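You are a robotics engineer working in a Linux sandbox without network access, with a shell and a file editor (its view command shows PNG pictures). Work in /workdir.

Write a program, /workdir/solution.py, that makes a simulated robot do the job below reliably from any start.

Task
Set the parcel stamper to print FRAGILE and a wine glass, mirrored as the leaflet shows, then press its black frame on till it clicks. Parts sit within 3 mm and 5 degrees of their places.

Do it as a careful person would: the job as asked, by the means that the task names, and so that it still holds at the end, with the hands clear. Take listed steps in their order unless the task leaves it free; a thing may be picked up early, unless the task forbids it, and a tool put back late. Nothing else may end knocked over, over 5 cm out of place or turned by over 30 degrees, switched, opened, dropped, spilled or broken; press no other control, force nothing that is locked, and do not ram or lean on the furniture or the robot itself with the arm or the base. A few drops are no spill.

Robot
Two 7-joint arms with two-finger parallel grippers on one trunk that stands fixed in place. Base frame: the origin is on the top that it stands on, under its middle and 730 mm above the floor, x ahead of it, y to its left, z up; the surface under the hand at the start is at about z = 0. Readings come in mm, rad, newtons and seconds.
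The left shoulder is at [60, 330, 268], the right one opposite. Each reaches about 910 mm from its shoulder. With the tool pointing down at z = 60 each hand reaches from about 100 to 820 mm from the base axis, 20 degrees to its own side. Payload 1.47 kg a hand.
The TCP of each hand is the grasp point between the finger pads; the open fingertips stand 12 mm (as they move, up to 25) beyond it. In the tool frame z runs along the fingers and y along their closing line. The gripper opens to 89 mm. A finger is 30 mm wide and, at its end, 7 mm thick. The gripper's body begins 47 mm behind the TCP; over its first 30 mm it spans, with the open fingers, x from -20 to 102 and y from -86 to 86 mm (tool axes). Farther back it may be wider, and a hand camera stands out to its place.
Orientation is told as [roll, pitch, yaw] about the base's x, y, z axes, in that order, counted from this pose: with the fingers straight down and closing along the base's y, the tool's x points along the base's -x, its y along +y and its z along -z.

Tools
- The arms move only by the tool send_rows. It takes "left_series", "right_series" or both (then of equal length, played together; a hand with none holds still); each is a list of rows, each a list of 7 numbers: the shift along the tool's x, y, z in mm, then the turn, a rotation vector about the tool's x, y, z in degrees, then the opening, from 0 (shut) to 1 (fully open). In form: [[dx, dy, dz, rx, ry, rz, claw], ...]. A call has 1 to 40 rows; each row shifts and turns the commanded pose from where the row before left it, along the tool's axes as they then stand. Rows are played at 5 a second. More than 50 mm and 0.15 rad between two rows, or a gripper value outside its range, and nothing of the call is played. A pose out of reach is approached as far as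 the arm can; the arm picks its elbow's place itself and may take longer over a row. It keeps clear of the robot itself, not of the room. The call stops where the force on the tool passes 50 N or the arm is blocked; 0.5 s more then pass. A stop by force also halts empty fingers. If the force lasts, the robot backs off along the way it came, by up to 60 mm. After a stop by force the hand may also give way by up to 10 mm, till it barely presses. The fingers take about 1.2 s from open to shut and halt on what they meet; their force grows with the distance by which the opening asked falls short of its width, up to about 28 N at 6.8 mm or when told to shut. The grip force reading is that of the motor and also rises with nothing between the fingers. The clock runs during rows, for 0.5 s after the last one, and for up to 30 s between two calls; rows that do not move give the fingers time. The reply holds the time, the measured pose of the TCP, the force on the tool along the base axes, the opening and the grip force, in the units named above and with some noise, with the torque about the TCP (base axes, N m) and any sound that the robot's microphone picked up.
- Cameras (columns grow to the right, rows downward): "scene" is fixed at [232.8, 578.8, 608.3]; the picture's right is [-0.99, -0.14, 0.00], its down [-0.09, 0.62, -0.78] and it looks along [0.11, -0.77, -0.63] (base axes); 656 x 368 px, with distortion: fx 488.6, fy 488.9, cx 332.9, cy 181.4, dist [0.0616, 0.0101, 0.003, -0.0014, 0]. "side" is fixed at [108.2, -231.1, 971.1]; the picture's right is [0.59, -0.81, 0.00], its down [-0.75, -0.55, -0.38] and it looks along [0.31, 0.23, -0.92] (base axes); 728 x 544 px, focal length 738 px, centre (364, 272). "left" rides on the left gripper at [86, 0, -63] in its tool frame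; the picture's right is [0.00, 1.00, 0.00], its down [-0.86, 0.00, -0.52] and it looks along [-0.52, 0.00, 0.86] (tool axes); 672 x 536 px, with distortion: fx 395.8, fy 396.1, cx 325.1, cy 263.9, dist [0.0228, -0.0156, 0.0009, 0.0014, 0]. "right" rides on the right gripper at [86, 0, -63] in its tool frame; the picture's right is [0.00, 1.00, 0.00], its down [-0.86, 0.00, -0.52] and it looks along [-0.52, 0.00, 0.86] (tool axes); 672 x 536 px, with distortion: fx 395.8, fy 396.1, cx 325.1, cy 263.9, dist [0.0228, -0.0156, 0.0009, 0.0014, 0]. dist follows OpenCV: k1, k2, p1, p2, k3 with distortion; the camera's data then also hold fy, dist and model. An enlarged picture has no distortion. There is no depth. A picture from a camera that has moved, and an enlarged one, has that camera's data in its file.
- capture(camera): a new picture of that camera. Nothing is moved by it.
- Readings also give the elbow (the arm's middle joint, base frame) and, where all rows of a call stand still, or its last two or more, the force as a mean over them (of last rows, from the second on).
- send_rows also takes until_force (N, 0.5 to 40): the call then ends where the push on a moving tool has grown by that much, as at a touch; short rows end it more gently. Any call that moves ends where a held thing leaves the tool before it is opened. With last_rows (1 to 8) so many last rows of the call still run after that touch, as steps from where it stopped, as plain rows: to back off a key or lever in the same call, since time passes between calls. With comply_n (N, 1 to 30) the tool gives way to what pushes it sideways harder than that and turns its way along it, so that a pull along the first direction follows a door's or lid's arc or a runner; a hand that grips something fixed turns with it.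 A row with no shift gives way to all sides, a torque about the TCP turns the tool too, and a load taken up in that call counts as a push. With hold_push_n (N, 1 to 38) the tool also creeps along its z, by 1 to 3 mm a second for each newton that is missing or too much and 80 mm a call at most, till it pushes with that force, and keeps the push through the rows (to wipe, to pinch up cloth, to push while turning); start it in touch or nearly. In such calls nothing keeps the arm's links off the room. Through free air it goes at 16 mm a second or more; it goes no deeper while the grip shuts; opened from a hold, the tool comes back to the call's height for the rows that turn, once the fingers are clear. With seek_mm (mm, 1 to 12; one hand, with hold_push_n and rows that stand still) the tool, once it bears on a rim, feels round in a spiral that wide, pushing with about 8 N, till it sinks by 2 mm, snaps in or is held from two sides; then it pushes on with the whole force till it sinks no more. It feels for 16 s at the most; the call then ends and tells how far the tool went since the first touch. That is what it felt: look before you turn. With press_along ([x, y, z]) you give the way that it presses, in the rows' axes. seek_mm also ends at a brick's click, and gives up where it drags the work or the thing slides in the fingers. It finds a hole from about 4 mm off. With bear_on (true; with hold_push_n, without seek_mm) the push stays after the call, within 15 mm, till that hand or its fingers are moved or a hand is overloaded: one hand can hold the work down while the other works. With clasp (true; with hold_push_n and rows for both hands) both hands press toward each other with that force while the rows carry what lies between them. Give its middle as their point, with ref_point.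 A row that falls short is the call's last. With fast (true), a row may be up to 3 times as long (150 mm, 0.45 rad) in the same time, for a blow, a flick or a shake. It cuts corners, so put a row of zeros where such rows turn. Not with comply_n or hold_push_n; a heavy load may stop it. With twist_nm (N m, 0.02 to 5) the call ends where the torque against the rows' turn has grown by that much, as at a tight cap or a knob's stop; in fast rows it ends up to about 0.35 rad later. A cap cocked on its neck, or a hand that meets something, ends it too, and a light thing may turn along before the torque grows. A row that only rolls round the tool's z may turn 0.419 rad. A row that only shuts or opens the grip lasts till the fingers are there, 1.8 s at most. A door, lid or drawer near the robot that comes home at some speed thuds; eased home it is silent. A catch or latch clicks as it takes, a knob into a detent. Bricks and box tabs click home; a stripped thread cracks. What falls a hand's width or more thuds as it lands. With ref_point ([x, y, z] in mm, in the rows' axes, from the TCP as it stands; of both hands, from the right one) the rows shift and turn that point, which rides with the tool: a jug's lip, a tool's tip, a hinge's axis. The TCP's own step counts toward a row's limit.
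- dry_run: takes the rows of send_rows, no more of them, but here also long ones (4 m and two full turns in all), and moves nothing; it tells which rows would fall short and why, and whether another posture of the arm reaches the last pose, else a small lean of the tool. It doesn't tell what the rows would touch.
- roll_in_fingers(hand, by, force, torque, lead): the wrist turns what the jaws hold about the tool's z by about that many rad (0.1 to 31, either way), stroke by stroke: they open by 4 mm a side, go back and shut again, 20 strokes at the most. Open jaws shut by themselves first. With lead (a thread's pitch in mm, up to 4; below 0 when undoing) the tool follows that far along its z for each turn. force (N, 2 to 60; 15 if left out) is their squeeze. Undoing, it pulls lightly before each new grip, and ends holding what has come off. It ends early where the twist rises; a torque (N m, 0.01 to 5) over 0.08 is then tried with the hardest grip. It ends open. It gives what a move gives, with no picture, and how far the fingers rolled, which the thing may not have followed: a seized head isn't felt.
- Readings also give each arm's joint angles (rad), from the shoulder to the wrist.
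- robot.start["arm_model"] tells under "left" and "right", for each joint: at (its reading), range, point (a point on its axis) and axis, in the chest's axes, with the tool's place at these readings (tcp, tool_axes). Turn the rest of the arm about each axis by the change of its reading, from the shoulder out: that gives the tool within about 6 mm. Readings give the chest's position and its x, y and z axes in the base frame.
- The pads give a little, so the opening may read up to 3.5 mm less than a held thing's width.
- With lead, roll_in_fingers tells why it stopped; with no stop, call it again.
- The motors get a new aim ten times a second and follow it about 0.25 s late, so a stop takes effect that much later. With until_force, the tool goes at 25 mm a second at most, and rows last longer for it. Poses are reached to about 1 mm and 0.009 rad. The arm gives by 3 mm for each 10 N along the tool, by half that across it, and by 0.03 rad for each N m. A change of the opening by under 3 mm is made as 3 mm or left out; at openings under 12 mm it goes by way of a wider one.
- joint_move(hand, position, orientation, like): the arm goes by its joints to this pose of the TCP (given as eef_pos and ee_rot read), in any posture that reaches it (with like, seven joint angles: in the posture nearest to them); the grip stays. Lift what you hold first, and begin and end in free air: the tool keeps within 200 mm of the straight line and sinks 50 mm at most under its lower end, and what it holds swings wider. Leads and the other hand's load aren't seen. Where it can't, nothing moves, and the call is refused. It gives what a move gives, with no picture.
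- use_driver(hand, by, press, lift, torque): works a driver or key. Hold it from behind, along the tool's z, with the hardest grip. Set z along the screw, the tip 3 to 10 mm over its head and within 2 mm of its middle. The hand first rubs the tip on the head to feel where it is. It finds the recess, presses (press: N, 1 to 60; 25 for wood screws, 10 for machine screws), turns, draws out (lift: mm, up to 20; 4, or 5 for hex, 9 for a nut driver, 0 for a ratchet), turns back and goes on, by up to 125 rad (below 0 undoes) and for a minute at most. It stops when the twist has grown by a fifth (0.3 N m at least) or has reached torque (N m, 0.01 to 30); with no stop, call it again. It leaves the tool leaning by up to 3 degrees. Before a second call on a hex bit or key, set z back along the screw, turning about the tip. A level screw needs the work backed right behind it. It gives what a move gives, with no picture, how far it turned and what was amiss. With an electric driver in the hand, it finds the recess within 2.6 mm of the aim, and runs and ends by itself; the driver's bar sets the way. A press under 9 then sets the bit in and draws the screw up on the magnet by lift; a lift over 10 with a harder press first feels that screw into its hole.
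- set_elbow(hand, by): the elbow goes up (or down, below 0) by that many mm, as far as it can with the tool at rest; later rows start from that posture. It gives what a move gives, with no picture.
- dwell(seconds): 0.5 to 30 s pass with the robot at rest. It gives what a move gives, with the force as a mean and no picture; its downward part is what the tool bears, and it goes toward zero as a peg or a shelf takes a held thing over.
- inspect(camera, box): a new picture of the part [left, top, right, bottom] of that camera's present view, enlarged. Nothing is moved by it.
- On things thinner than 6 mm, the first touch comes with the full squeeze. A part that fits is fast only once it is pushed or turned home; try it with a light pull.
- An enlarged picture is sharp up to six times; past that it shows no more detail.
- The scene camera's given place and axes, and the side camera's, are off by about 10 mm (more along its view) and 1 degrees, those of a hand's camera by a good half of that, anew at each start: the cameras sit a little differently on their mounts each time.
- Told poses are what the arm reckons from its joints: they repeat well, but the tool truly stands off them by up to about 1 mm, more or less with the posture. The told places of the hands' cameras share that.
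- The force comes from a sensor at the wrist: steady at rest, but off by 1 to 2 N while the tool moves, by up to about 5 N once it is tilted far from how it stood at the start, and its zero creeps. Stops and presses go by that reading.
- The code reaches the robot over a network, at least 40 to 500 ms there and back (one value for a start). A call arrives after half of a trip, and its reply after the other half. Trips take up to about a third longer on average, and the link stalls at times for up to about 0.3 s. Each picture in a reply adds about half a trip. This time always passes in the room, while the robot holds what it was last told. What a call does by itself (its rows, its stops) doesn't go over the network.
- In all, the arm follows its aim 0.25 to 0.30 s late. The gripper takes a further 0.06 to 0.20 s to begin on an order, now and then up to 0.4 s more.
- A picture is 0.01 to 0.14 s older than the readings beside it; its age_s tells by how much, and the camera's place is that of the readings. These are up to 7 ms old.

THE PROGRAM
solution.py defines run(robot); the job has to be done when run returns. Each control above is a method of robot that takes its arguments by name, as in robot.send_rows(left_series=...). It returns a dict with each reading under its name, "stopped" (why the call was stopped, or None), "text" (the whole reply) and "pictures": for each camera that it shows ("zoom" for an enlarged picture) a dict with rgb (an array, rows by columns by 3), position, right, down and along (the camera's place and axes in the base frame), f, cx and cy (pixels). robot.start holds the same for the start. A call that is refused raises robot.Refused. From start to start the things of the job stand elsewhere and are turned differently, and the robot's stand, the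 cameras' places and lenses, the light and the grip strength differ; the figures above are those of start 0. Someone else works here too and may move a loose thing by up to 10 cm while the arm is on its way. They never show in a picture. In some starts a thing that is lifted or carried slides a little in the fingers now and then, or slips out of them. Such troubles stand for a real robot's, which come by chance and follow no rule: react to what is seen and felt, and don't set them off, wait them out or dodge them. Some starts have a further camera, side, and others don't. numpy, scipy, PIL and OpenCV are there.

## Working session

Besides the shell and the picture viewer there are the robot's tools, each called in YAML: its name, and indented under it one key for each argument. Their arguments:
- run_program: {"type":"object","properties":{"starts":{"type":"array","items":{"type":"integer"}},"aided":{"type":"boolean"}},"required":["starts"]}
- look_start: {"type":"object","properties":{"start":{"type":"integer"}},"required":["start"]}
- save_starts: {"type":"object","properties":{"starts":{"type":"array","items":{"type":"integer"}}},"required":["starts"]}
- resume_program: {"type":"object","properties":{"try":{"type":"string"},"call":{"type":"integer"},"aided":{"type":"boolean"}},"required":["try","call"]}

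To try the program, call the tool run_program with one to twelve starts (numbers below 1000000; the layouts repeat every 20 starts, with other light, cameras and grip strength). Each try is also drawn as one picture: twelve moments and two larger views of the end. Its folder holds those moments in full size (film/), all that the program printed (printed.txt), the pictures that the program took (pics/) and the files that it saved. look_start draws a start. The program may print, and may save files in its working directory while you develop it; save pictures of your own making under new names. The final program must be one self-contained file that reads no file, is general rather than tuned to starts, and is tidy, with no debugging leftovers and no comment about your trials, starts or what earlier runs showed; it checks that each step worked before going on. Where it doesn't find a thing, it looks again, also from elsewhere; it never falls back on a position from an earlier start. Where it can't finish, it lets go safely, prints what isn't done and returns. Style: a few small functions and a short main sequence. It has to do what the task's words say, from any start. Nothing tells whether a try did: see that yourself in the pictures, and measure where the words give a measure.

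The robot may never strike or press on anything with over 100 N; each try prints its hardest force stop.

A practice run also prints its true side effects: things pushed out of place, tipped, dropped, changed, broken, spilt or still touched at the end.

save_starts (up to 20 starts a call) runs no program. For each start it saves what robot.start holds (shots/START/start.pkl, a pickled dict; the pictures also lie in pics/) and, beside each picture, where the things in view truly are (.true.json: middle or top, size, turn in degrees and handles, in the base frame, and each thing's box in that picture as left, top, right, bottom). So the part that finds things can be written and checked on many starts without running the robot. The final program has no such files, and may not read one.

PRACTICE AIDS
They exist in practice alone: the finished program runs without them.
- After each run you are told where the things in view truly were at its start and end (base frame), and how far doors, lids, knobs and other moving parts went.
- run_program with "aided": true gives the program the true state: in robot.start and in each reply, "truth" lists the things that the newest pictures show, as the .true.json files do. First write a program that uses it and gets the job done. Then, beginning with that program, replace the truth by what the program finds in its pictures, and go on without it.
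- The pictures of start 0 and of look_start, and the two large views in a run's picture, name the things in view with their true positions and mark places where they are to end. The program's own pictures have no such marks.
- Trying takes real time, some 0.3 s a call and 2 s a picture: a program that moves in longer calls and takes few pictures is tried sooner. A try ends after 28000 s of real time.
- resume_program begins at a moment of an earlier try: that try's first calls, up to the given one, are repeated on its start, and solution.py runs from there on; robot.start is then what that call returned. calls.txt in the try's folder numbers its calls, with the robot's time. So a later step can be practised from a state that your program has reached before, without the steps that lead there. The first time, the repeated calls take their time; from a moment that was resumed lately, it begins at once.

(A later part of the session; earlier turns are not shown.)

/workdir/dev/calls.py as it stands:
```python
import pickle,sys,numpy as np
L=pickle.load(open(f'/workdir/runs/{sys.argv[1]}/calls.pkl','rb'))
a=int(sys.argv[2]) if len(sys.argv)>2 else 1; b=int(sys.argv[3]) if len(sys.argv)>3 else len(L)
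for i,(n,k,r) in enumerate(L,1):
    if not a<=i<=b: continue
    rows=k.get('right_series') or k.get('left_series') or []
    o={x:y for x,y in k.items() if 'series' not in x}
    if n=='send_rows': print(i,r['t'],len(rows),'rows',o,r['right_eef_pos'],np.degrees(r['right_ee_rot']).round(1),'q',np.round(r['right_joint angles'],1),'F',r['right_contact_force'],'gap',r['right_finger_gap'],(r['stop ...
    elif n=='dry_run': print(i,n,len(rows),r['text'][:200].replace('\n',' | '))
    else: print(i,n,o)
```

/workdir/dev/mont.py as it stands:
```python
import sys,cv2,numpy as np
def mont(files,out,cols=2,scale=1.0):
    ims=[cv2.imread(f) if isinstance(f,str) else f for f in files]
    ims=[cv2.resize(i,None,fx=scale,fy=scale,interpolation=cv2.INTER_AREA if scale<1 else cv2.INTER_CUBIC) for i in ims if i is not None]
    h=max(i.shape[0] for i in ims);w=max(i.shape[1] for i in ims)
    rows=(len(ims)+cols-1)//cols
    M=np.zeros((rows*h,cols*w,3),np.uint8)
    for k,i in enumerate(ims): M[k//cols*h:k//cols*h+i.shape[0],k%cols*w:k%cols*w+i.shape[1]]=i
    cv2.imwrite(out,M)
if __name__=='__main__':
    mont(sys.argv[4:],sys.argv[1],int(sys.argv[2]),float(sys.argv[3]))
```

```bash
cd /workdir; cat src/b_shapes.py src/c_vision.py
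```

```text
# ---------------------------------------------------------------- the parts

WOOD, RED, BLACK, HOLLOW, GREEN = range(5)


def slab(material, *levels, at=(0, 0)):
    """A convex piece through rectangles (z, width, length), listed from the bottom up."""
    signs = ((-1, -1), (1, -1), (1, 1), (-1, 1))
    return material, np.array([[(at[0] + i * w / 2, at[1] + j * l / 2, z) for i, j in signs] for z, w, l in levels])


class Shape:
    """Convex pieces, and points with directions along all of their edges."""

    def __init__(self, spacing, *pieces):
        self.pieces, self.corners = pieces, np.vstack([rings.reshape(-1, 3) for _, rings in pieces])
        samples = []
        for material, rings in pieces:
            for starts, ends in ((rings, np.roll(rings, 1, 1)), (rings[:-1], rings[1:])):
                for a, b in zip(starts.reshape(-1, 3), ends.reshape(-1, 3)):
                    count = int(norm(b - a) / spacing)
                    samples += [(*(a + (b - a) * (k + 1) / (count + 1)), *(b - a) / norm(b - a), material)
                                for k in range(count)]
        samples = np.array(samples)
        self.points, self.tangents, self.materials = samples[:, :3], samples[:, 3:6], samples[:, 6].astype(int)


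BOARD_TOP, HOLDER_HEIGHT, POCKET_DEPTH = 6, 26, 12
TEXT = ["F", "R", "A", "G", "I", "L", "E", "glass"]
POCKETS = [73.5 - 21 * k for k in range(8)]
BLOCK = Shape(1.3, slab(WOOD, (0, 16, 26), (1, 17.9, 27.9), (11, 17.9, 27.9)),
              slab(WOOD, (11, 17.9, 21.9), (25.5, 17.9, 21.9), (26.7, 15.7, 19.7)),
              slab(RED, (26.7, 15.65, 19.6), (27.6, 15.65, 19.6)))
PAD = Shape(1, BLOCK.pieces[2])
LUMP = Shape(3, slab(WOOD, (0, 28, 28), (50, 28, 28)))  # a block of which only the place is known
HOLDER = Shape(3, slab(WOOD, (0, 192, 44), (HOLDER_HEIGHT, 192, 44)),
               *(slab(HOLLOW, (HOLDER_HEIGHT, 18.8, 28.8), at=(x, 0)) for x in POCKETS))
FRAME = Shape(3, *(slab(BLACK, (0.3, 192, 9.9), (10.7, 192, 9.9), at=(0, y)) for y in (-17.05, 17.05)),
              *(slab(BLACK, (0.3, 11.5, 44), (10.7, 11.5, 44), at=(x, 0)) for x in (-90.25, 90.25)))
STOPS = Shape(3, *(slab(WOOD, (0, 36, 25), (12, 36, 25), at=(x, y)) for x in (-89, 89) for y in (-19.5, 19.5)))
NEST = Shape(9, *STOPS.pieces, *HOLDER.pieces)
BOARD = Shape(9, slab(GREEN, (0, 700, 290), at=(0, 10)), *NEST.pieces)
SEATS = {name: pose(x, 0, HOLDER_HEIGHT - POCKET_DEPTH) for name, x in zip(TEXT, POCKETS)}
SEATS["frame"] = pose(z=HOLDER_HEIGHT)
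FILLED = [Shape(2, HOLDER.pieces[0], *HOLDER.pieces[1 + count:],
                *((m, carried(SEATS[name], rings)) for name in TEXT[:count] for m, rings in BLOCK.pieces[1:]))
          for count in range(9)]  # the holder with so many blocks in it
LEAFLET = np.array([(x, y, z) for x in (-290, 290) for y, z in ((200, 0), (340, 260), (400, 0))])
LOOSE, LOOSE_BLOCK = np.array([10, 10, 10, 2, 2, 4]), np.array([6, 6, 6, 10, 10, 10])  # how far a guess may be off


def arc(x, y, rx, ry, first, last):
    return [(x + rx * np.cos(a), y + ry * np.sin(a)) for a in np.radians(np.linspace(first, last, 16))]


# The raised signs as seen from above (mirrored): the middle lines of their strokes.
SIGNS = {
    "F": [[(-3, 6.3), (2.8, 6.3), (2.8, -6.5)], [(2.8, 0.4), (-3, 0.4)]],
    "R": [[(4.6, -6.5), (4.6, 6.3), *arc(1.3, 3.1, 3.1, 3.2, 90, 270), (4.6, -0.1)], [(0.4, -0.5), (-4, -6.7)]],
    "A": [[(-5.6, -6.7), (0, 6.5), (5.6, -6.7)], [(-3.8, -2.1), (3.8, -2.1)]],
    "G": [[*arc(-0.7, 0, 6.2, 6.4, 132, -135), (-5.3, -1.1), (-2.3, -1.1)]],
    "I": [[(0, 6.5), (0, -6.5)]],
    "L": [[(3.2, 6.5), (3.2, -6.3), (-3.4, -6.3)]],
    "E": [[(-3.2, 6.3), (3, 6.3), (3, -6.3), (-3.2, -6.3)], [(3, 0), (-3, 0)]],
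    "glass": [[(0, -7.3), (0, 0), (-1.8, 0.3), (-3.8, 3.2), (-3.6, 6.6), (3.6, 6.6), (3.8, 3.2), (1.8, 0.3), (0, 0)],
              [(-2, 4.2), (2, 4.2), (2, 2.2), (-2, 2.2)], [(-2.8, -7.3), (2.8, -7.3)]],
    "O": [arc(0, 0, 6.4, 6.4, 0, 360)],
    "P": [[(3.3, -6.5), (3.3, 6.3), *arc(-0.2, 3.1, 3.3, 3.2, 90, 270), (3.3, -0.1)]],
    "T": [[(-5.2, 6.3), (5.2, 6.3)], [(0, 6.3), (0, -6.5)]],
}


def resting(shape, turn):
    """The turned shape with its middle over the origin and its lowest corner at z = 0."""
    corners = carried(turn, shape.corners)
    return pose(*-corners.mean(0)[:2], -corners[:, 2].min()) @ turn


# How a block may be found: standing, leaning, lying on either kind of side, or on its head.
ATTITUDES = [[resting(BLOCK, pose(rz=yaw) @ pose(rx=rx, ry=ry)) for yaw in range(0, 360, 12)]
             for rx, ry in ((0, 0), (20, 0), (0, 20), (14, 14), (-14, 14), (45, 0), (0, 45), (0, 90), (101, 0), (180, 0))]
# How the frame may be found: flat, leaning, on its edge, or on the holder.
FRAME_ATTITUDES = [pose(z=z) @ resting(FRAME, pose(rx=rx)) for z, rx in (
    (0, 0), (0, 35), (0, -35), (0, 52), (0, -52), (0, 90), (26, 0), (26, 25), (26, -25), (41, 0))]


# ---------------------------------------------------------------- seeing

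def told_place(shot):
    return placed(shot["position"], np.column_stack([shot["right"], shot["down"], shot["along"]]))


def tint(rgb):
    """Red and blue against green, on a log scale: this hardly changes with the shade."""
    logs = np.log(cv2.GaussianBlur(rgb.astype(np.float32), (0, 0), 1) + 4)
    return logs[..., [0, 2]] - logs[..., [1]]


class Picture:
    """An undistorted picture, its camera, and for each pixel how well each material fits it."""

    def __init__(self, shot, mount_error, cast):
        self.camera = told_place(shot) @ mount_error
        self.f, self.centre = shot["f"], np.array([shot["cx"], shot["cy"]])
        self.rgb = cv2.GaussianBlur(shot["rgb"].astype(np.float32), (0, 0), 0.8)
        r, b = np.moveaxis(tint(shot["rgb"]) - np.float32(cast), -1, 0)
        red, warm, green = np.clip([(r + 0.6 * b - 0.15) / 0.16, (r - b - 0.15) / 0.2, (-r - 0.5 * b - 0.1) / 0.16], 0, 1)
        shade = -2 * np.log(self.rgb[..., 0] + 4)
        dark = np.clip(2 - 1.6 * self.rgb[..., 1] / np.median(self.rgb[..., 1]), 0.5, 1)
        self.maps = np.dstack([warm * (1 - red), red, (1 - warm) * (1 - green) * dark, shade, green * (1 - warm)])
        self.hidden = np.zeros(self.rgb.shape[:2], np.uint8)

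    def pixels(self, points):
        local = (points - self.camera[:3, 3]) @ self.camera[:3, :3]
        return local[..., :2] / np.maximum(local[..., 2:], 1) * self.f + self.centre

    def point(self, pixel, z):
        """Where the ray through a pixel is at the height z."""
        ray = self.camera[:3, :3] @ np.append((pixel - self.centre) / self.f, 1)
        return self.camera[:3, 3] + ray * (z - self.camera[2, 3]) / ray[2]

    def scale(self, points):
        """Pixels to the millimetre."""
        return self.f / np.maximum((points - self.camera[:3, 3]) @ self.camera[:3, 2], 1)

    def hide(self, corners, margin=1.0):
        """Leave what a convex thing covers out of every later fit."""
        hull = cv2.convexHull(np.int32(self.pixels(corners)))
        cv2.fillConvexPoly(self.hidden, hull, 1)
        cv2.polylines(self.hidden, [hull], True, 1, int(2 * margin * self.scale(corners.mean(0))) + 1)

    def cover(self, shape, where):
        for _, rings in shape.pieces:
            self.hide(carried(where, rings.reshape(-1, 3)))

    def outlines(self, shape, where):
        """The pieces' materials and corner pixels, the hindmost first."""
        eye = carried(inv(where), self.camera[:3, 3])[2]
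        pieces = sorted(shape.pieces, key=lambda piece: -abs(piece[1][..., 2].mean() - eye))
        return [(material, self.pixels(carried(where, rings.reshape(-1, 3)))) for material, rings in pieces]


def paint(outlines, size, zoom=1, corner=0):
    labels = np.full(size, -1, np.int8)
    for material, pixels in outlines:
        hull = cv2.convexHull(np.int32(np.clip(pixels * zoom - corner, -5e3, 5e3) * 16))
        cv2.fillConvexPoly(labels, hull, material, shift=4)
    return labels


def sampled(image, pixels):
    pixels = np.float32(pixels)
    return cv2.remap(image, pixels[..., 0], pixels[..., 1], cv2.INTER_LINEAR, borderMode=cv2.BORDER_REPLICATE)


def search(shape, guesses, picture, reach, grain=1.0):
    """Slide each guess sideways by up to reach; return (agreement of the colours, pose), the best first."""
    zoom = 1 / (grain * picture.scale(guesses[0][:3, 3]))
    materials = sorted({material for material, _ in shape.pieces} - {HOLLOW})
    maps = (2 * picture.maps[..., materials] - 1) * (1 - picture.hidden[..., None])
    maps = cv2.resize(maps, None, fx=zoom, fy=zoom, interpolation=cv2.INTER_AREA)
    reach, results = int(reach / grain), []
    for guess in guesses:
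        outlines = [(m, pixels) for m, pixels in picture.outlines(shape, guess) if m != HOLLOW]
        middle = carried(guess, shape.corners.mean(0))
        pixels = np.vstack([pixels for _, pixels in outlines]) * zoom
        corner = np.floor(pixels.min(0)) - 3
        size = np.int32(np.clip(pixels.max(0) - corner + 4, 1, 400))
        labels = paint(outlines, size[::-1], zoom, corner + (1 - zoom) / 2)
        masks = [np.float32(labels == material) for material in materials]
        weights = np.dstack([2 * mask - cv2.dilate(mask, np.ones((5, 5))) for mask in masks])
        window = cv2.warpAffine(maps, np.c_[np.eye(2), reach - corner], tuple(size + 2 * reach))
        _, score, _, at = cv2.minMaxLoc(cv2.matchTemplate(window, weights, cv2.TM_CCORR))
        moved = picture.point(picture.pixels(middle) + (np.array(at) - reach) / zoom, middle[2])
        results.append((score / (np.abs(weights).sum() + 1), pose(*(moved - middle)) @ guess))
    return sorted(results, key=lambda result: -result[0])


def find_edges(shape, where, picture, reach):
    """For the outline points in view: their indices, the edge pixels found within reach, normals and strengths."""
    points = carried(where, shape.points)
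    pixels = picture.pixels(points)
    along = picture.pixels(points + shape.tangents @ where[:3, :3].T) - pixels
    along /= norm(along, axis=1, keepdims=True) + 1e-9
    normals = along[:, ::-1] * (1, -1)
    size = picture.rgb.shape[:2]
    labels = paint(picture.outlines(shape, where), size)
    inside = ((pixels > 4) & (pixels < np.array(size[::-1]) - 5)).all(1)
    behind, ahead = (tuple(np.int32(np.round(pixels + k * normals) * inside[:, None]).T[::-1]) for k in (-1.6, 1.6))
    inside &= picture.hidden[behind] == 0
    behind, ahead = labels[behind] == shape.materials, labels[ahead] == shape.materials
    chosen = np.flatnonzero(inside & (behind != ahead))
    if len(chosen) == 0:
        return chosen, pixels[:0], normals[:0], np.zeros(0)
    pixels, along, normals = pixels[chosen], along[chosen], (normals * np.where(behind, 1, -1)[:, None])[chosen]
    scale = picture.scale(points.mean(0))
    reach, across = int(2 * max(reach * scale, 1.5)), normals * np.maximum(picture.scale(points[chosen]) / scale, 1)[:, None]
    steps = np.arange(-reach - 5, reach + 6) / 2
    lines = [pixels[:, None] + steps[:, None] * across[:, None] + k * along[:, None] for k in (-1.5, 0, 1.5)]
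    colours = sum(sampled(picture.rgb, line) for line in lines) / 3
    fits = sum(sampled(picture.maps, line) for line in lines)[np.arange(len(chosen)), :, shape.materials[chosen]] / 3
    change = np.clip(2 * (fits[:, :-10] - fits[:, 10:]), 0, 1)
    slope = norm(colours[:, 6:-4] - colours[:, 4:-6], axis=2)
    peaks = (slope[:, 1:-1] >= slope[:, :-2]) & (slope[:, 1:-1] > slope[:, 2:])
    merit = peaks * (change * np.sqrt(slope))[:, 1:-1] * (1 - 0.4 * (np.arange(1 - reach, reach) / reach) ** 2)
    rows, best = np.arange(len(chosen)), merit.argmax(1) + 1
    a, b, c = (slope[rows, best + k] for k in (-1, 0, 1))
    offsets = (best - reach + np.clip((a - c) / np.minimum(2 * (a + c) - 4 * b, -1e-6), -0.5, 0.5)) / 2
    return chosen, pixels + offsets[:, None] * across, normals, np.clip(merit.max(1) / 2, 0, 1)


def refine(shape, guess, picture, freedom, reaches=(2.5, 1.5, 0.8, 0.4)):
    """Fit the outline to the picture's edges. freedom: how far each of the six numbers may be off.

    Returns the share of the outline that lies on an edge, and the pose."""
    middle = pose(*shape.corners.mean(0))
    scales, change, share = picture.scale(carried(guess, shape.points)), np.zeros(6), 0.0

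    def moved(change):
        return guess @ middle @ pose(*(change * freedom)) @ inv(middle)

    def misses(change):
        return ((picture.pixels(carried(moved(change), shape.points[chosen])) - found) * normals).sum(1) / scales[chosen]

    for reach in reaches:
        chosen, found, normals, strength = find_edges(shape, moved(change), picture, reach)
        if len(chosen) < 12:
            return 0.0, guess
        for _ in range(3):
            weights = strength / np.sqrt(1 + (misses(change) / (0.35 * reach)) ** 2) / (0.7 * reach)
            slopes = np.column_stack([misses(change + 1e-3 * unit) - misses(change) for unit in np.eye(6)]) / 1e-3
            change = change - np.linalg.lstsq(np.vstack([slopes * weights[:, None], np.eye(6)]),
                                              np.r_[misses(change) * weights, change], rcond=None)[0]
        met = (strength > 0.3) & (np.abs(misses(change)) < np.maximum(0.25, 0.8 / scales[chosen]))
        share = np.average(met, weights=scales[chosen])
    return share, moved(change)


def best_fit(shape, families, picture, reach, freedom, grain=1.0):
    """Refine the best guess of the most promising families. Returns (quality from 0 to 1, pose)."""
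    found = sorted((search(shape, family, picture, reach, grain)[0] for family in families), key=lambda f: -f[0])
    fits = [refine(shape, where, picture, freedom, grain * np.array([2.5, 2, 1.5, 0.8, 0.4])) for _, where in found[:4]]
    fits = [(share + search(shape, [where], picture, 0, grain)[0][0] / 2, where) for share, where in fits]
    quality, where = max(fits, key=lambda fit: fit[0])
    return quality / 1.5, where


def sign_template(strokes):
    image = np.zeros((200, 160), np.float32)
    cv2.polylines(image, [np.int32(np.array(stroke) * 10 + (80, 100)) for stroke in strokes], False, 1, 28)
    return cv2.GaussianBlur(cv2.resize(image, (32, 40), interpolation=cv2.INTER_AREA), (0, 0), 1)[2:-2, 2:-2]


TEMPLATES = {name: sign_template(strokes) for name, strokes in SIGNS.items()}


def read_sign(where, picture):
    """The name of the sign on a block (None if it can't be read) and its pose with y toward the sign's top."""
    x, y = np.meshgrid(np.arange(-7.75, 8, 0.5), np.arange(-9.75, 10, 0.5))
    points = carried(where, np.dstack([x, y, np.full_like(x, 28.8)]))
    toward = picture.camera[:3, 3] - points[20, 16]
    if toward @ where[:3, 2] < 0.45 * norm(toward):
        return None, where
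    face = -cv2.GaussianBlur(sampled(picture.rgb[..., 0], picture.pixels(points)), (0, 0), 0.8)
    scores = sorted((cv2.matchTemplate(np.rot90(face, turn // 90).copy(), template, cv2.TM_CCOEFF_NORMED).max(), name, turn)
                    for name, template in TEMPLATES.items() for turn in (0, 180))
    score, name, turn = scores[-1]
    return (name, where @ pose(rz=turn)) if score > 0.7 else (None, where)
```

```bash
cd /workdir; python3 dev/calls.py 021_start8 | tail -80 | cut -c1-260; ls runs/021_start8; cat dev/x6.py dev/r.py dev/dbg.py dev/x1.py dev/x4.py
```

```text
1 1073.3 3 rows {} [333.4, -185.2, 189.4] [ 0.   0.  88.2] q [ 0.6 -0.5 -0.1  2.6 -0.1  1.   2.2] F [-0.2, 0.4, 0.0] gap 0.0  
2 joint_move {'hand': 'right', 'position': [362.7386714224895, -238.6327862924295, 213.20437172633063], 'orientation': [1.1102230246251565e-16, 0.36651914291880905, -1.5707963267948966], 'like': [np.float64(0.2931094181596097), -0.3, 0, 2.4, 0, 0.9, -0.9]}
3 1079.7 1 rows {} [363.4, -238.6, 213.4] [ -0.1  20.9 -90. ] q [ 0.6 -0.6 -0.5  2.6  0.1  1.  -1.4] F [-0.1, 0.2, -0.3] gap 30.8  
4 inspect {'camera': 'right', 'box': [98, 21, 546, 377]}
5 dry_run 3 every row is in reach
6 1081.6 4 rows {} [362.5, -296.0, 317.3] [  0.  21. -90.] q [ 0.6 -0.7 -0.5  2.4  0.   1.4 -1.4] F [-0.2, 0.2, -0.4] gap 30.8  
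7 inspect {'camera': 'right', 'box': [0, 0, 672, 536]}
8 inspect {'camera': 'right', 'box': [208, 255, 286, 318]}
9 1083.7 1 rows {} [362.2, -295.9, 316.9] [  0.  21. -90.] q [ 0.6 -0.7 -0.5  2.4  0.   1.4 -1.4] F [-0.2, 0.1, -0.2] gap 30.8  
10 joint_move {'hand': 'right', 'position': [362.7386714224895, -238.6327862924295, 213.20437172633063], 'orientation': [1.1102230246251565e-16, 0.36651914291880905, -1.5707963267948966], 'like': [np.float64(0.2931094181596097), -0.3, 0, 2.4, 0, 0.9, -0.9]}
11 1086.2 1 rows {} [363.1, -239.0, 212.8] [  0.  21. -90.] q [ 0.6 -0.6 -0.5  2.6  0.1  1.  -1.4] F [-0.1, -0.2, -0.2] gap 16.1  
12 dry_run 14 every row is in reach
13 1091.8 24 rows {} [294.9, -132.1, 93.1] [-8.1 -0.1 89.8] q [-0.  -0.5  0.9  2.9  0.6  0.6  1.9] F [-0.2, 0.2, 0.4] gap 16.1  
14 1092.7 1 rows {} [296.3, -131.5, 72.7] [-8.5 -0.4 90. ] q [-0.1 -0.5  1.   2.9  0.6  0.5  1.9] F [0.0, 0.0, 0.4] gap 16.1  
15 1097.0 18 rows {'until_force': 3} [301.5, -131.7, 36.9] [-8.5 -0.4 89.9] q [-0.3 -0.2  1.1  2.9  0.4  0.3  2. ] F [0.1, 0.0, 0.0] gap 16.1  
16 1100.0 12 rows {'hold_push_n': 2} [267.1, -131.5, 32.3] [-8.6 -0.4 90. ] q [-0.  -0.3  1.1  3.   0.5  0.3  2.1] F [1.7, 0.7, 1.9] gap 16.1  
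17 1100.9 1 rows {} [260.5, -132.5, 70.4] [-8.4 -0.3 89.9] q [ 0.1 -0.5  0.9  3.   0.6  0.5  2. ] F [0.2, 0.0, 0.2] gap 16.1  
18 dry_run 13 every row is in reach
19 1101.8 1 rows {} [261.2, -132.0, 92.9] [-8.4 -0.3 90. ] q [ 0.2 -0.6  0.8  2.9  0.6  0.7  2. ] F [0.0, 0.1, 0.1] gap 16.1  
20 1107.3 24 rows {} [363.7, -189.2, 316.6] [ -0.1  20.8 -89.9] q [ 0.8 -0.7 -0.4  2.4  0.1  1.2 -1.2] F [-0.3, -0.2, -0.5] gap 16.1  
21 inspect {'camera': 'right', 'box': [0, 0, 672, 536]}
22 1108.7 1 rows {} [363.5, -189.2, 316.8] [ -0.1  20.8 -90.1] q [ 0.8 -0.7 -0.4  2.4  0.1  1.2 -1.2] F [-0.3, -0.1, -0.4] gap 16.1  
23 joint_move {'hand': 'right', 'position': [362.7386714224895, -238.6327862924295, 213.20437172633063], 'orientation': [1.1102230246251565e-16, 0.36651914291880905, -1.5707963267948966], 'like': [np.float64(0.2931094181596097), -0.3, 0, 2.4, 0, 0.9, -0.9]}
24 dry_run 6 every row is in reach
25 1111.4 1 rows {} [362.8, -238.2, 212.9] [ -0.1  20.8 -90.1] q [ 0.6 -0.6 -0.5  2.6  0.1  1.  -1.4] F [-0.1, 0.1, -0.2] gap 48.6  
26 1113.4 6 rows {} [300.8, -124.2, 93.9] [-12.1  -0.6 -83.8] q [ 0.8 -0.1 -0.2  2.6  0.1  0.9 -1.1] F [-0.5, 0.3, -0.7] gap 48.6  
27 inspect {'camera': 'right', 'box': [0, 0, 672, 536]}
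28 1114.5 1 rows {} [301.6, -119.6, 77.3] [-14.3  -1.1 -84.4] q [ 0.9 -0.1 -0.2  2.6  0.1  0.9 -1.1] F [-0.6, 0.4, -0.1] gap 48.6  
29 1118.0 14 rows {'until_force': 6} [292.1, -121.6, 38.3] [-14.3  -1.1 -83.9] q [ 0.9  0.  -0.2  2.6  0.2  0.7 -1.2] F [-0.6, -0.1, -0.1] gap 48.6  
30 1119.9 1 rows {} [293.7, -120.6, 40.9] [-14.   -0.9 -83.9] q [ 0.9  0.  -0.2  2.6  0.2  0.7 -1.2] F [0.4, 0.1, 5.0] gap 0.0  
31 1121.9 1 rows {} [293.6, -120.4, 41.3] [-14.   -0.7 -83.9] q [ 0.9  0.  -0.2  2.6  0.2  0.7 -1.2] F [-0.6, -0.1, -0.3] gap 48.3  
32 1123.0 2 rows {} [301.7, -120.0, 76.6] [-14.4  -1.  -83.9] q [ 0.8 -0.1 -0.2  2.6  0.1  0.9 -1.1] F [-0.3, -0.2, -0.6] gap 48.3  
33 dry_run 5 every row is in reach
34 1124.0 1 rows {} [301.5, -119.7, 96.1] [-14.3  -1.  -83.9] q [ 0.8 -0.1 -0.2  2.6  0.1  0.9 -1.1] F [-0.8, 0.0, -0.4] gap 48.3  
35 1126.2 8 rows {} [362.7, -175.7, 317.0] [ -0.1  20.6 -90.1] q [ 0.7 -0.6 -0.4  2.4  0.1  1.2 -1.2] F [0.1, 0.1, -0.5] gap 48.3  
36 inspect {'camera': 'right', 'box': [0, 0, 672, 536]}
37 1127.6 1 rows {} [362.6, -175.6, 316.8] [  0.2  20.9 -90. ] q [ 0.7 -0.6 -0.4  2.4  0.1  1.2 -1.2] F [0.1, -0.1, -0.5] gap 48.3  
38 joint_move {'hand': 'right', 'position': [362.7386714224895, -238.6327862924295, 213.20437172633063], 'orientation': [1.1102230246251565e-16, 0.36651914291880905, -1.5707963267948966], 'like': [np.float64(0.2931094181596097), -0.3, 0, 2.4, 0, 0.9, -0.9]}
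39 dry_run 5 every row is in reach
40 1129.9 1 rows {} [362.4, -238.8, 213.0] [  0.2  20.9 -90. ] q [ 0.6 -0.7 -0.5  2.6  0.1  1.  -1.4] F [-0.2, 0.0, -0.5] gap 53.2  
41 1131.4 4 rows {} [290.0, -171.5, 94.7] [-11.6  -2.3 -82.1] q [ 0.8 -0.3 -0.2  2.7 -0.   0.9 -1.1] F [-1.0, 0.3, -0.1] gap 53.2  
42 inspect {'camera': 'right', 'box': [0, 0, 672, 536]}
43 dry_run 5 every row is in reach
44 1134.0 8 rows {} [362.8, -228.7, 317.5] [  0.2  21.2 -89.7] q [ 0.7 -0.7 -0.4  2.4  0.1  1.3 -1.3] F [-0.3, 0.0, -0.4] gap 53.2  
45 inspect {'camera': 'right', 'box': [0, 0, 672, 536]}
46 1135.4 1 rows {} [362.9, -228.6, 317.0] [  0.1  21.1 -89.7] q [ 0.7 -0.7 -0.4  2.4  0.1  1.3 -1.3] F [-0.5, 0.1, -0.7] gap 53.2  
47 joint_move {'hand': 'right', 'position': [362.7386714224895, -238.6327862924295, 213.20437172633063], 'orientation': [1.1102230246251565e-16, 0.36651914291880905, -1.5707963267948966], 'like': [np.float64(0.2931094181596097), -0.3, 0, 2.4, 0, 0.9, -0.9]}
48 dry_run 15 every row is in reach
49 1137.6 1 rows {} [362.9, -238.7, 213.1] [  0.   21.  -90.2] q [ 0.6 -0.6 -0.5  2.6  0.1  1.  -1.4] F [0.0, 0.1, -0.4] gap 53.2  
50 1143.1 24 rows {} [293.3, -176.7, 95.0] [14.   0.  97.6] q [-0.2 -0.3  0.7  2.7  0.4  1.   1.7] F [-0.6, -0.1, 0.0] gap 53.2  
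51 inspect {'camera': 'right', 'box': [0, 0, 672, 536]}
52 1144.2 1 rows {} [292.9, -180.9, 79.1] [14.6 -1.8 97.3] q [-0.2 -0.3  0.7  2.7  0.4  0.9  1.6] F [-0.7, 0.2, -0.3] gap 53.2  
53 1147.7 14 rows {'until_force': 6} [282.2, -181.2, 39.2] [14.6 -1.7 97.3] q [-0.2 -0.1  0.8  2.8  0.3  0.7  1.7] F [-0.3, -0.3, -0.5] gap 53.2  
54 1149.7 1 rows {} [283.4, -180.8, 40.7] [14.9 -1.9 97.3] q [-0.2 -0.1  0.8  2.8  0.3  0.7  1.7] F [0.3, 0.7, 3.6] gap 0.0  
55 1151.8 1 rows {} [283.4, -180.7, 41.1] [15.1 -1.9 97.3] q [-0.2 -0.1  0.8  2.7  0.3  0.8  1.7] F [-0.6, 0.3, -0.4] gap 53.2  
56 1152.9 2 rows {} [292.3, -181.1, 78.2] [15.1 -1.9 97.3] q [-0.2 -0.3  0.7  2.7  0.4  0.9  1.6] F [-0.4, 0.2, -0.8] gap 53.2  
57 dry_run 13 every row is in reach
58 1153.8 1 rows {} [292.7, -181.3, 95.4] [15.  -1.9 97.3] q [-0.2 -0.3  0.7  2.7  0.4  1.   1.6] F [-0.7, 0.2, -0.5] gap 53.2  
59 1159.3 24 rows {} [362.5, -237.3, 316.4] [  0.2  21.2 -89.7] q [ 0.7 -0.7 -0.5  2.4  0.1  1.3 -1.3] F [0.1, 0.3, -0.3] gap 53.2  
60 inspect {'camera': 'right', 'box': [0, 0, 672, 536]}
61 1160.7 1 rows {} [362.4, -237.3, 316.4] [  0.1  21.2 -89.8] q [ 0.7 -0.7 -0.5  2.4  0.1  1.3 -1.3] F [-0.1, 0.1, -0.5] gap 53.2  
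62 joint_move {'hand': 'right', 'position': [362.7386714224895, -238.6327862924295, 213.20437172633063], 'orientation': [1.1102230246251565e-16, 0.36651914291880905, -1.5707963267948966], 'like': [np.float64(0.2931094181596097), -0.3, 0, 2.4, 0, 0.9, -0.9]}
63 dry_run 14 every row is in reach
64 1162.9 1 rows {} [362.3, -238.9, 213.2] [  0.1  21.2 -89.8] q [ 0.6 -0.7 -0.5  2.6  0.1  1.  -1.4] F [0.1, 0.2, -0.1] gap 53.2  
65 1168.2 22 rows {} [266.1, -151.2, 93.7] [10.2  1.7 98. ] q [-0.1 -0.4  0.8  2.7  0.5  0.9  1.7] F [0.2, 0.4, -0.1] gap 53.2  
66 inspect {'camera': 'right', 'box': [0, 0, 672, 536]}
67 1169.3 1 rows {} [264.1, -157.0, 76.7] [ 9.9 -0.6 97.1] q [-0.1 -0.4  0.8  2.8  0.5  0.9  1.7] F [-0.5, -0.3, -0.1] gap 53.2  
68 1172.8 14 rows {'until_force': 6} [257.6, -157.0, 36.6] [ 9.8 -0.5 97.1] q [-0.2 -0.2  0.9  2.8  0.5  0.7  1.7] F [-0.3, 0.5, 0.2] gap 53.2  
69 1174.6 1 rows {} [258.1, -157.4, 37.1] [10.2 -0.8 97. ] q [-0.2 -0.2  0.9  2.8  0.5  0.7  1.7] F [-1.0, -0.3, 2.0] gap 10.5  
70 1176.3 1 rows {} [258.4, -157.2, 37.2] [10.1 -0.8 97. ] q [-0.2 -0.2  0.9  2.8  0.5  0.7  1.7] F [-0.5, 0.0, -0.3] gap 53.2  
71 1177.3 1 rows {} [264.4, -156.9, 76.3] [ 9.8 -0.8 97. ] q [-0.1 -0.4  0.8  2.8  0.5  0.9  1.7] F [-0.5, -0.1, -0.3] gap 53.2  
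calls.pkl
calls.txt
film
film.png
ov000.jpg
ov001.jpg
ov002.jpg
ov003.jpg
ov004.jpg
ov005.jpg
ov006.jpg
ov007.jpg
ov008.jpg
ov009.jpg
pics
printed.txt
solution.py
import builtins
LINES = []
def print(*a):
    LINES.append(' '.join(str(x) for x in a))
ATTEMPTS = 5
def run(robot):
    robot = Spy(robot)
    hand, bench = resumed(robot, RUNS[round(robot.start['t'])]); bench.count = 8
    try:
        put(hand, bench, 'frame'); press_frame(hand, bench); end = [is_seated(hand, bench, n) for n in SEATS]
    except Exception:
        end = traceback.format_exc()[-700:]
    dump(); builtins.print('\n'.join(l[:140] for l in LINES), end)
RUNS={1072:'015_start8',1555:'015_start18'}
# ---- development hooks
import pickle, time, traceback
np.set_printoptions(precision=2, suppress=True, linewidth=170)
DBG = dict(ims=[], n=0, pics=0, log=[])
def overlay(pic, items, txt='', gain=1.3):
    im = cv2.convertScaleAbs(pic.rgb[..., ::-1], alpha=gain)
    im[pic.hidden > 0] = im[pic.hidden > 0] * 0.7 + np.array([50, 0, 30])
    for sh, T in items:
        ch, found, n, st = find_edges(sh, T, pic, .4)
        for p, f, s in zip(pic.pixels(carried(T, sh.points[ch])), found, st):
            cv2.circle(im, tuple(int(v) for v in p * 16), 26, (0, 255, 255) if s > .3 else (255, 0, 0), -1, cv2.LINE_AA, 4)
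    cv2.putText(im, txt, (5, 28), 0, .9, (255, 255, 255), 2)
    return im
def shot_dbg(pic, items, txt):
    cv2.imwrite('ov%03d.jpg' % DBG['n'], overlay(pic, items, '%d/p%d %s' % (DBG['n'], DBG['pics'], txt)), [1, 80]); DBG['n'] += 1
_best_fit = best_fit
def best_fit(shape, families, picture, *a, **k):
    q, W = _best_fit(shape, families, picture, *a, **k)
    shot_dbg(picture, [(shape, W)], 'q%.2f' % q); DBG['q'] = q
    return q, W
class Spy:
    def __init__(s, robot): s.r = robot; s.start = robot.start; s.Refused = robot.Refused; s.calls = 0
    def __getattr__(s, name):
        def f(**k):
            r = getattr(s.r, name)(**k); s.calls += 1
            if name == 'inspect': DBG['pics'] += 1
            DBG['log'].append((name, k, {a: ({c: {x: y for x, y in p.items() if x != 'rgb'} for c, p in b.items()} if a == 'pictures' else b) for a, b in r.items()}))
            DBG['last'] = r
            return r
        return f
def dump():
    pickle.dump(DBG['log'], open('calls.pkl', 'wb'))

def DBG_lower(hand, bench, name, picture, share, holder, target):
    print('   holder', round(share, 2), numbers(inv(bench.holder) @ holder)[[0, 1, 2, 5]]); shot_dbg(picture, [(FILLED[bench.count], holder)], name)
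def wrap(fn, say):
    old = globals()[fn]
    def new(hand, bench, *a):
        pre = hand.load; r = old(hand, bench, *a); say(hand, bench, r, pre, *a); return r
    globals()[fn] = new
def _h(load): H = load[1]; return np.r_[H[:3, 3], np.degrees(np.arctan2(H[0, 2], -H[2, 2]))]
wrap('measure_load', lambda h, b, r, pre, n: print('   load', r, 'q%.2f' % DBG['q'], _h(h.load) if h.load else None, 'was', _h(pre), 'gap', h.gap, 'ov', DBG['n'] - 1))
wrap('pick', lambda h, b, r, pre, n, t: print('pick', n, DBG['grasp'], 't', DBG['t'], 'OK' if h.load else 'FAILED', 'gap', h.gap, 'at', h.tool[:3, 3].round(), 'wrist', round(h.wrist), 'call', h.robot.calls, 'ov', DBG['n'] - 1))
wrap('set_down', lambda h, b, r, pre: print('set_down', h.tool[:3, 3].round(), 'lean', round(lean(h.tool)), 'call', h.robot.calls))
wrap('is_seated', lambda h, b, r, pre, n: r or print('   NOT seated', n, 'q%.2f' % DBG['q'], 'ov', DBG['n'] - 1))
wrap('plan_grasp', lambda h, b, r, pre, n, t: DBG.update(grasp=r and ('LUMP' if b.things[n][0] is LUMP else '', r[0], r[1])))
def DBG_lump(h, b, change, most, x, y):
    print('   lump', round(most, 3), x - 112, y - 32, 'ov', DBG['n']); cv2.imwrite('ov%03d.jpg' % DBG['n'], cv2.resize(np.uint8(np.clip(change * 200, 0, 255)), None, fx=3, fy=3)); DBG['n'] += 1
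_identify = identify
def identify(h, b, s):
    before = dict(b.things); r = _identify(h, b, s)
    new = [k for k in b.things if b.things[k] is not before.get(k)]
    print('   seen', new, 'q%.2f' % DBG['q'], *((carried(b.things[new[0]][1], (0, 0, 15)).round(), round(heading(b.things[new[0]][1][:, 0])), 'lean', round(lean(b.things[new[0]][1]))) if new else (s.round(),)), 'ov', DBG['n'] - 1)
    return r
wrap('calibrate', lambda h, b, r, pre: print('cast', h.cast, 'mount', numbers(h.mount_error), 'holder', numbers(b.holder)))
_note = Hand.note
def note(self, reply):
    _note(self, reply)
    s = reply['stopped'] or ''; DBG['t'] = reply['t']
    if reply.get('heard') or (s and 'as much as was asked' not in s and 'it sank' not in s):
        print('   !! call', getattr(self.robot, 'calls', 0), 't', reply['t'], self.tool[:3, 3].round(), 'gap', self.gap, reply.get('heard', ''), s[:160])
Hand.note = note
def resumed(robot, run):
    r = robot.r
    robot.start = dict(r.start, pictures={'right': r.capture(camera='right')['pictures']['right']})
    hand, bench = Hand(robot, 'right'), Bench()
    hand.opening = hand.gap
    hand.cast, hand.mount_error, bench.holder = pickle.load(open('/workdir/runs/%s/state.pkl' % run, 'rb'))[:3]
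    return hand, bench
import builtins
LINES = []
def print(*a):
    LINES.append(' '.join(str(x) for x in a))
_run, _job = run, job
def job(robot, hand, bench):
    DBG['hand'], DBG['bench'] = hand, bench
    _job(robot, hand, bench)
def run(robot):
    robot = Spy(robot); t0 = time.process_time()
    try:
        _run(robot); end = [l for l in LINES if l.startswith(('Done', 'Not done'))][-1][:150]
    except Exception:
        end = traceback.format_exc()[-700:]
    hand, bench = DBG['hand'], DBG['bench']
    pickle.dump((hand.cast, hand.mount_error, bench.holder), open('state.pkl', 'wb'))
    dump(); open('log.txt', 'w').write('\n'.join(LINES + [end]) + '\n')
    builtins.print(end, 'cpu', round(time.process_time() - t0), 'pics', DBG['pics'])
_ml = measure_load
DROPPED = set()
def measure_load(hand, bench, name):
    if name not in DROPPED and hand.holds():
        DROPPED.add(name)
        rng = DBG.setdefault('rng', np.random.default_rng(int(abs(hand.robot.start['right_eef_pos'][0]) * 10) + SEED))
        shape, held = hand.load
        if shape is FRAME:
            target = bench.holder @ pose(rng.uniform(-20, 20), rng.uniform(-45, 45), 40, rz=rng.uniform(-8, 8) + 180 * (held[0, 0] < 0)) @ pose(rx=180)
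        else:
            base = bench.holder if rng.random() < .75 or 'frame' not in bench.things else bench.things['frame'][1]
            at = carried(base, (rng.uniform(-105, 105), rng.uniform(-32, 32), 40))
            target = pose(*at - hand.aim[:3, 3]) @ hand.aim
        hand.travel(bench, target)
        print('DROP', name, 'at', carried(inv(bench.holder) @ hand.tool @ held, (0, 0, 14)).round(), 'call', hand.robot.calls)
        hand.grip(hand.gap + 12); hand.grip(0); hand.holds()
        return False
    return _ml(hand, bench, name)
```

```bash
cd /workdir; cat runs/021_start8/printed.txt | cut -c1-200 | head -40; python3 dev/mont.py dev/m1.png 3 0.75 runs/021_start8/ov00{0,2,3,4,5,7}.jpg
```

```text
   seen ['T'] q0.90 [ 278. -331.   21.] -87 lean 0 ov 1
pick frame None t 1100.9 FAILED gap 16.1 at [ 260. -132.   70.] wrist 115 call 17 ov 1
pick frame ('', 4, 48.5) t 1123.0 FAILED gap 48.3 at [ 302. -120.   77.] wrist -64 call 32 ov 3
pick frame ('', 0, 53) t 1131.4 FAILED gap 53.2 at [ 290. -172.   95.] wrist -64 call 42 ov 5
pick frame ('', 5, 53) t 1152.9 FAILED gap 53.2 at [ 292. -181.   78.] wrist 94 call 56 ov 7
pick frame ('', 6, 53) t 1177.3 FAILED gap 53.2 at [ 264. -157.   76.] wrist 97 call 71 ov 9 Traceback (most recent call last):
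  File "solution.py", line 1100, in run
    put(hand, bench, 'frame'); press_frame(hand, bench); end = [is_seated(hand, bench, n) for n in SEATS]
    ~~~^^^^^^^^^^^^^^^^^^^^^^
  File "solution.py", line 953, in put
    raise Unfinished(f"{name} couldn't be put in place")
<run_path>.Unfinished: frame couldn't be put in place
```

View /workdir/dev/m1.png

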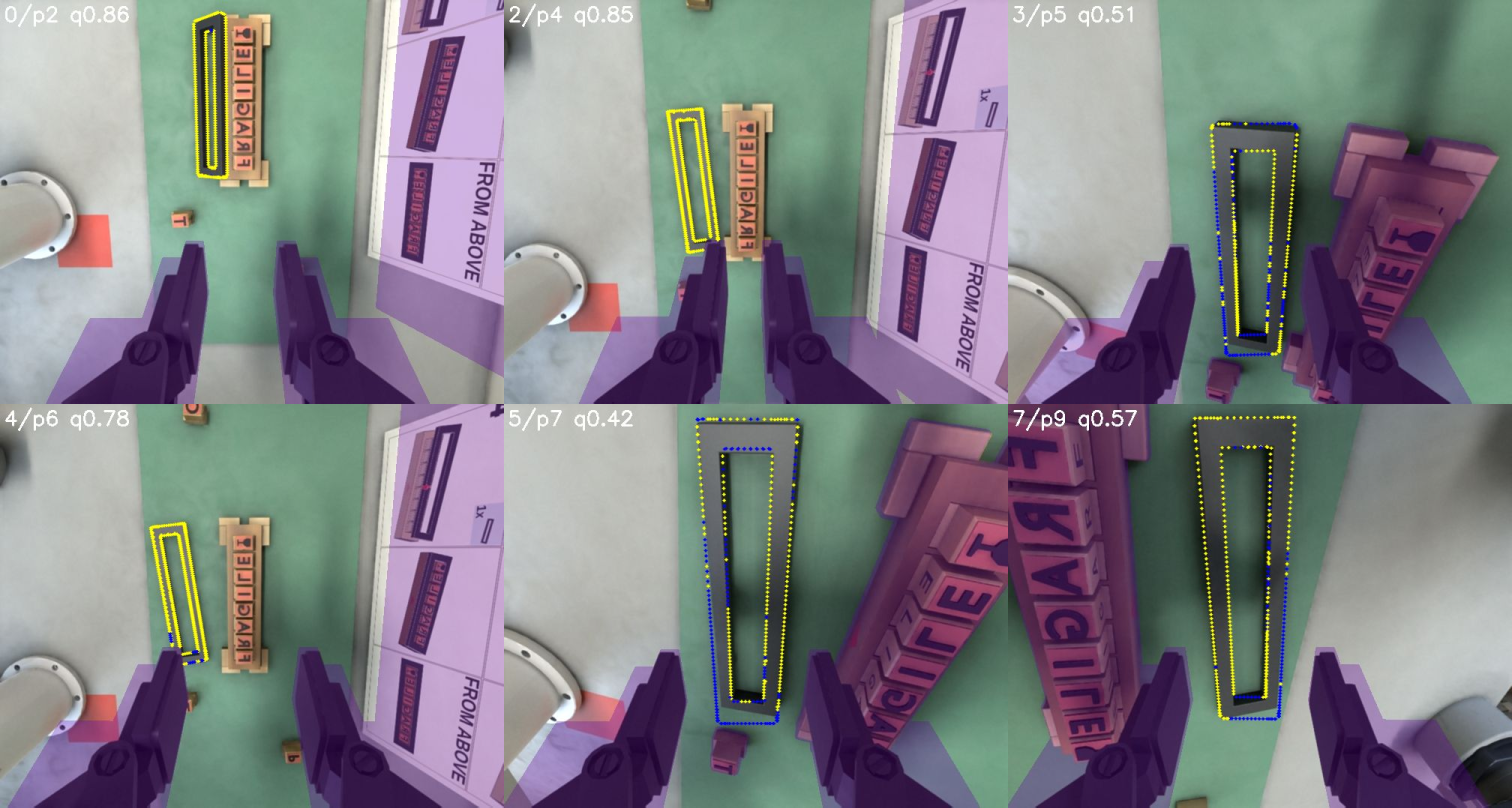

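```bash
cd /workdir; cat dev/t5.py dev/v.py dev/t6.py; ls runs/021_start8/pics | head -30
```

```text
# offline: spot_frame on survey pictures
import sys; sys.path.insert(0,'/workdir/dev')
exec(open('/workdir/dev/v.py').read())
import time
_bf=best_fit
def best_fit(*a):
    global Q; Q=_bf(*a); return Q
def pics(run):
    d='/workdir/runs/'+run; L=pickle.load(open(d+'/calls.pkl','rb')); cast,err,holder=pickle.load(open(d+'/state.pkl','rb'))[:3]
    files=dict(zip([i for i,c in enumerate(L,1) if c[0]=='inspect'],sorted(glob.glob(d+'/pics/*zoom.png'),key=lambda f:int(os.path.basename(f).split('_')[0]))))
    for i,(n,k,r) in enumerate(L,1):
        if n in('send_rows','joint_move'): last=r
        if n=='inspect' and k['box']==[0,0,672,536] and last['right_eef_pos'][2]>300 and i>18:
            tool=placed(last['right_eef_pos'],Rotation.from_euler('xyz',last['right_ee_rot']).as_matrix())@DOWN
            pic=Picture(load(files[i]),err,cast); boxes=hand_boxes(last['right_finger_gap'])[:3]
            for c in box_corners(boxes): pic.hide(carried(tool,c),0.2)
            pic.hide(carried(holder,LEAFLET)); yield i,pic,holder
if __name__=='__main__':
  ims=[]
  for spec in sys.argv[1:]:
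    run,a,b=spec.split(':')
    for i,pic,holder in pics(run):
        if int(a)<=i<=int(b):
            bench=Bench(); bench.holder=holder; t=time.time()
            mid=pic.point(pic.centre+(0,-70),6); spot_frame(bench,pic,carried(holder,(bench.along(mid),0,0)))
            W=bench.things.get('frame',(0,Q[1]))[1]; print(run,i,'q%.2f'%Q[0],carried(W,(0,0,5.5)),'yaw %.0f lean %.0f'%(heading(W[:,0]),lean(W)),'%.1fs'%(time.time()-t))
            ims.append(overlay(pic,[(FRAME,W)],f'{run[4:]} {i}'))
  mont(ims,'/workdir/dev/m1.png',5,0.45)
import glob,pickle,json,sys,os
sys.path.insert(0,'/workdir/dev')
from mont import mont
for _f in sorted(glob.glob('/workdir/src/*.py')): exec(compile(open(_f).read(),_f,'exec'))
def load(f):
    p=json.load(open(f[:-3]+'json'));p['rgb']=cv2.imread(f)[...,::-1].copy();return p
def overlay(pic,items,txt='',gain=1.3):
    im=cv2.convertScaleAbs(pic.rgb[...,::-1],alpha=gain)
    for sh,T in items:
        ch,found,n,st=find_edges(sh,T,pic,.4)
        for p,f,s in zip(pic.pixels(carried(T,sh.points[ch])),found,st):
            cv2.circle(im,tuple(np.int32(p*16)),24,(0,255,255) if s>.3 else (255,0,0),-1,cv2.LINE_AA,4)
    cv2.putText(im,txt,(5,28),0,.9,(255,255,255),2)
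    return im
np.set_printoptions(precision=2,suppress=True,linewidth=170)
import sys; sys.path.insert(0,'/workdir/dev')
exec(open('/workdir/dev/v.py').read())
cast,err,holder=pickle.load(open('/workdir/runs/015_start10/state.pkl','rb'))[:3]
b=Bench(); b.holder=holder; b.count=3
h=Hand.__new__(Hand); h.shoulder=np.array([60,-330,268]); h.aim=pose(363,-237,213,rz=-90)@pose(ry=21)@DOWN; h.wrist=np.degrees(-1.4)
for yaw in range(-180,180,45):
  for roll in (101,-101):
    W=pose(263,-89,6,rz=yaw)@resting(BLOCK,pose(rx=roll))
    g=grasps(h,b,None,BLOCK,W)
    t=W@GRASPS[BLOCK][16 if roll<0 else 17][2]; t2=W@GRASPS[BLOCK][17 if roll<0 else 16][2]; t=max(t,t2,key=lean)
    print(yaw,roll,[(round(c,1),n) for c,n,o in g if o>25][:3],'tilted: wrist at',carried(t,(0,0,-247)).round(),'room %.1f'%room(t,(18,27),b),'awk %.1f'%awkwardness(h,t,b),'twist',np.round(h.twists(t)[0]))
784_right.json
784_right.png
788_zoom.json
788_zoom.png
791_zoom.json
791_zoom.png
792_zoom.json
792_zoom.png
805_zoom.json
805_zoom.png
811_zoom.json
811_zoom.png
820_zoom.json
820_zoom.png
827_zoom.json
827_zoom.png
830_zoom.json
830_zoom.png
836_zoom.json
836_zoom.png
845_zoom.json
845_zoom.png
851_zoom.json
851_zoom.png
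```

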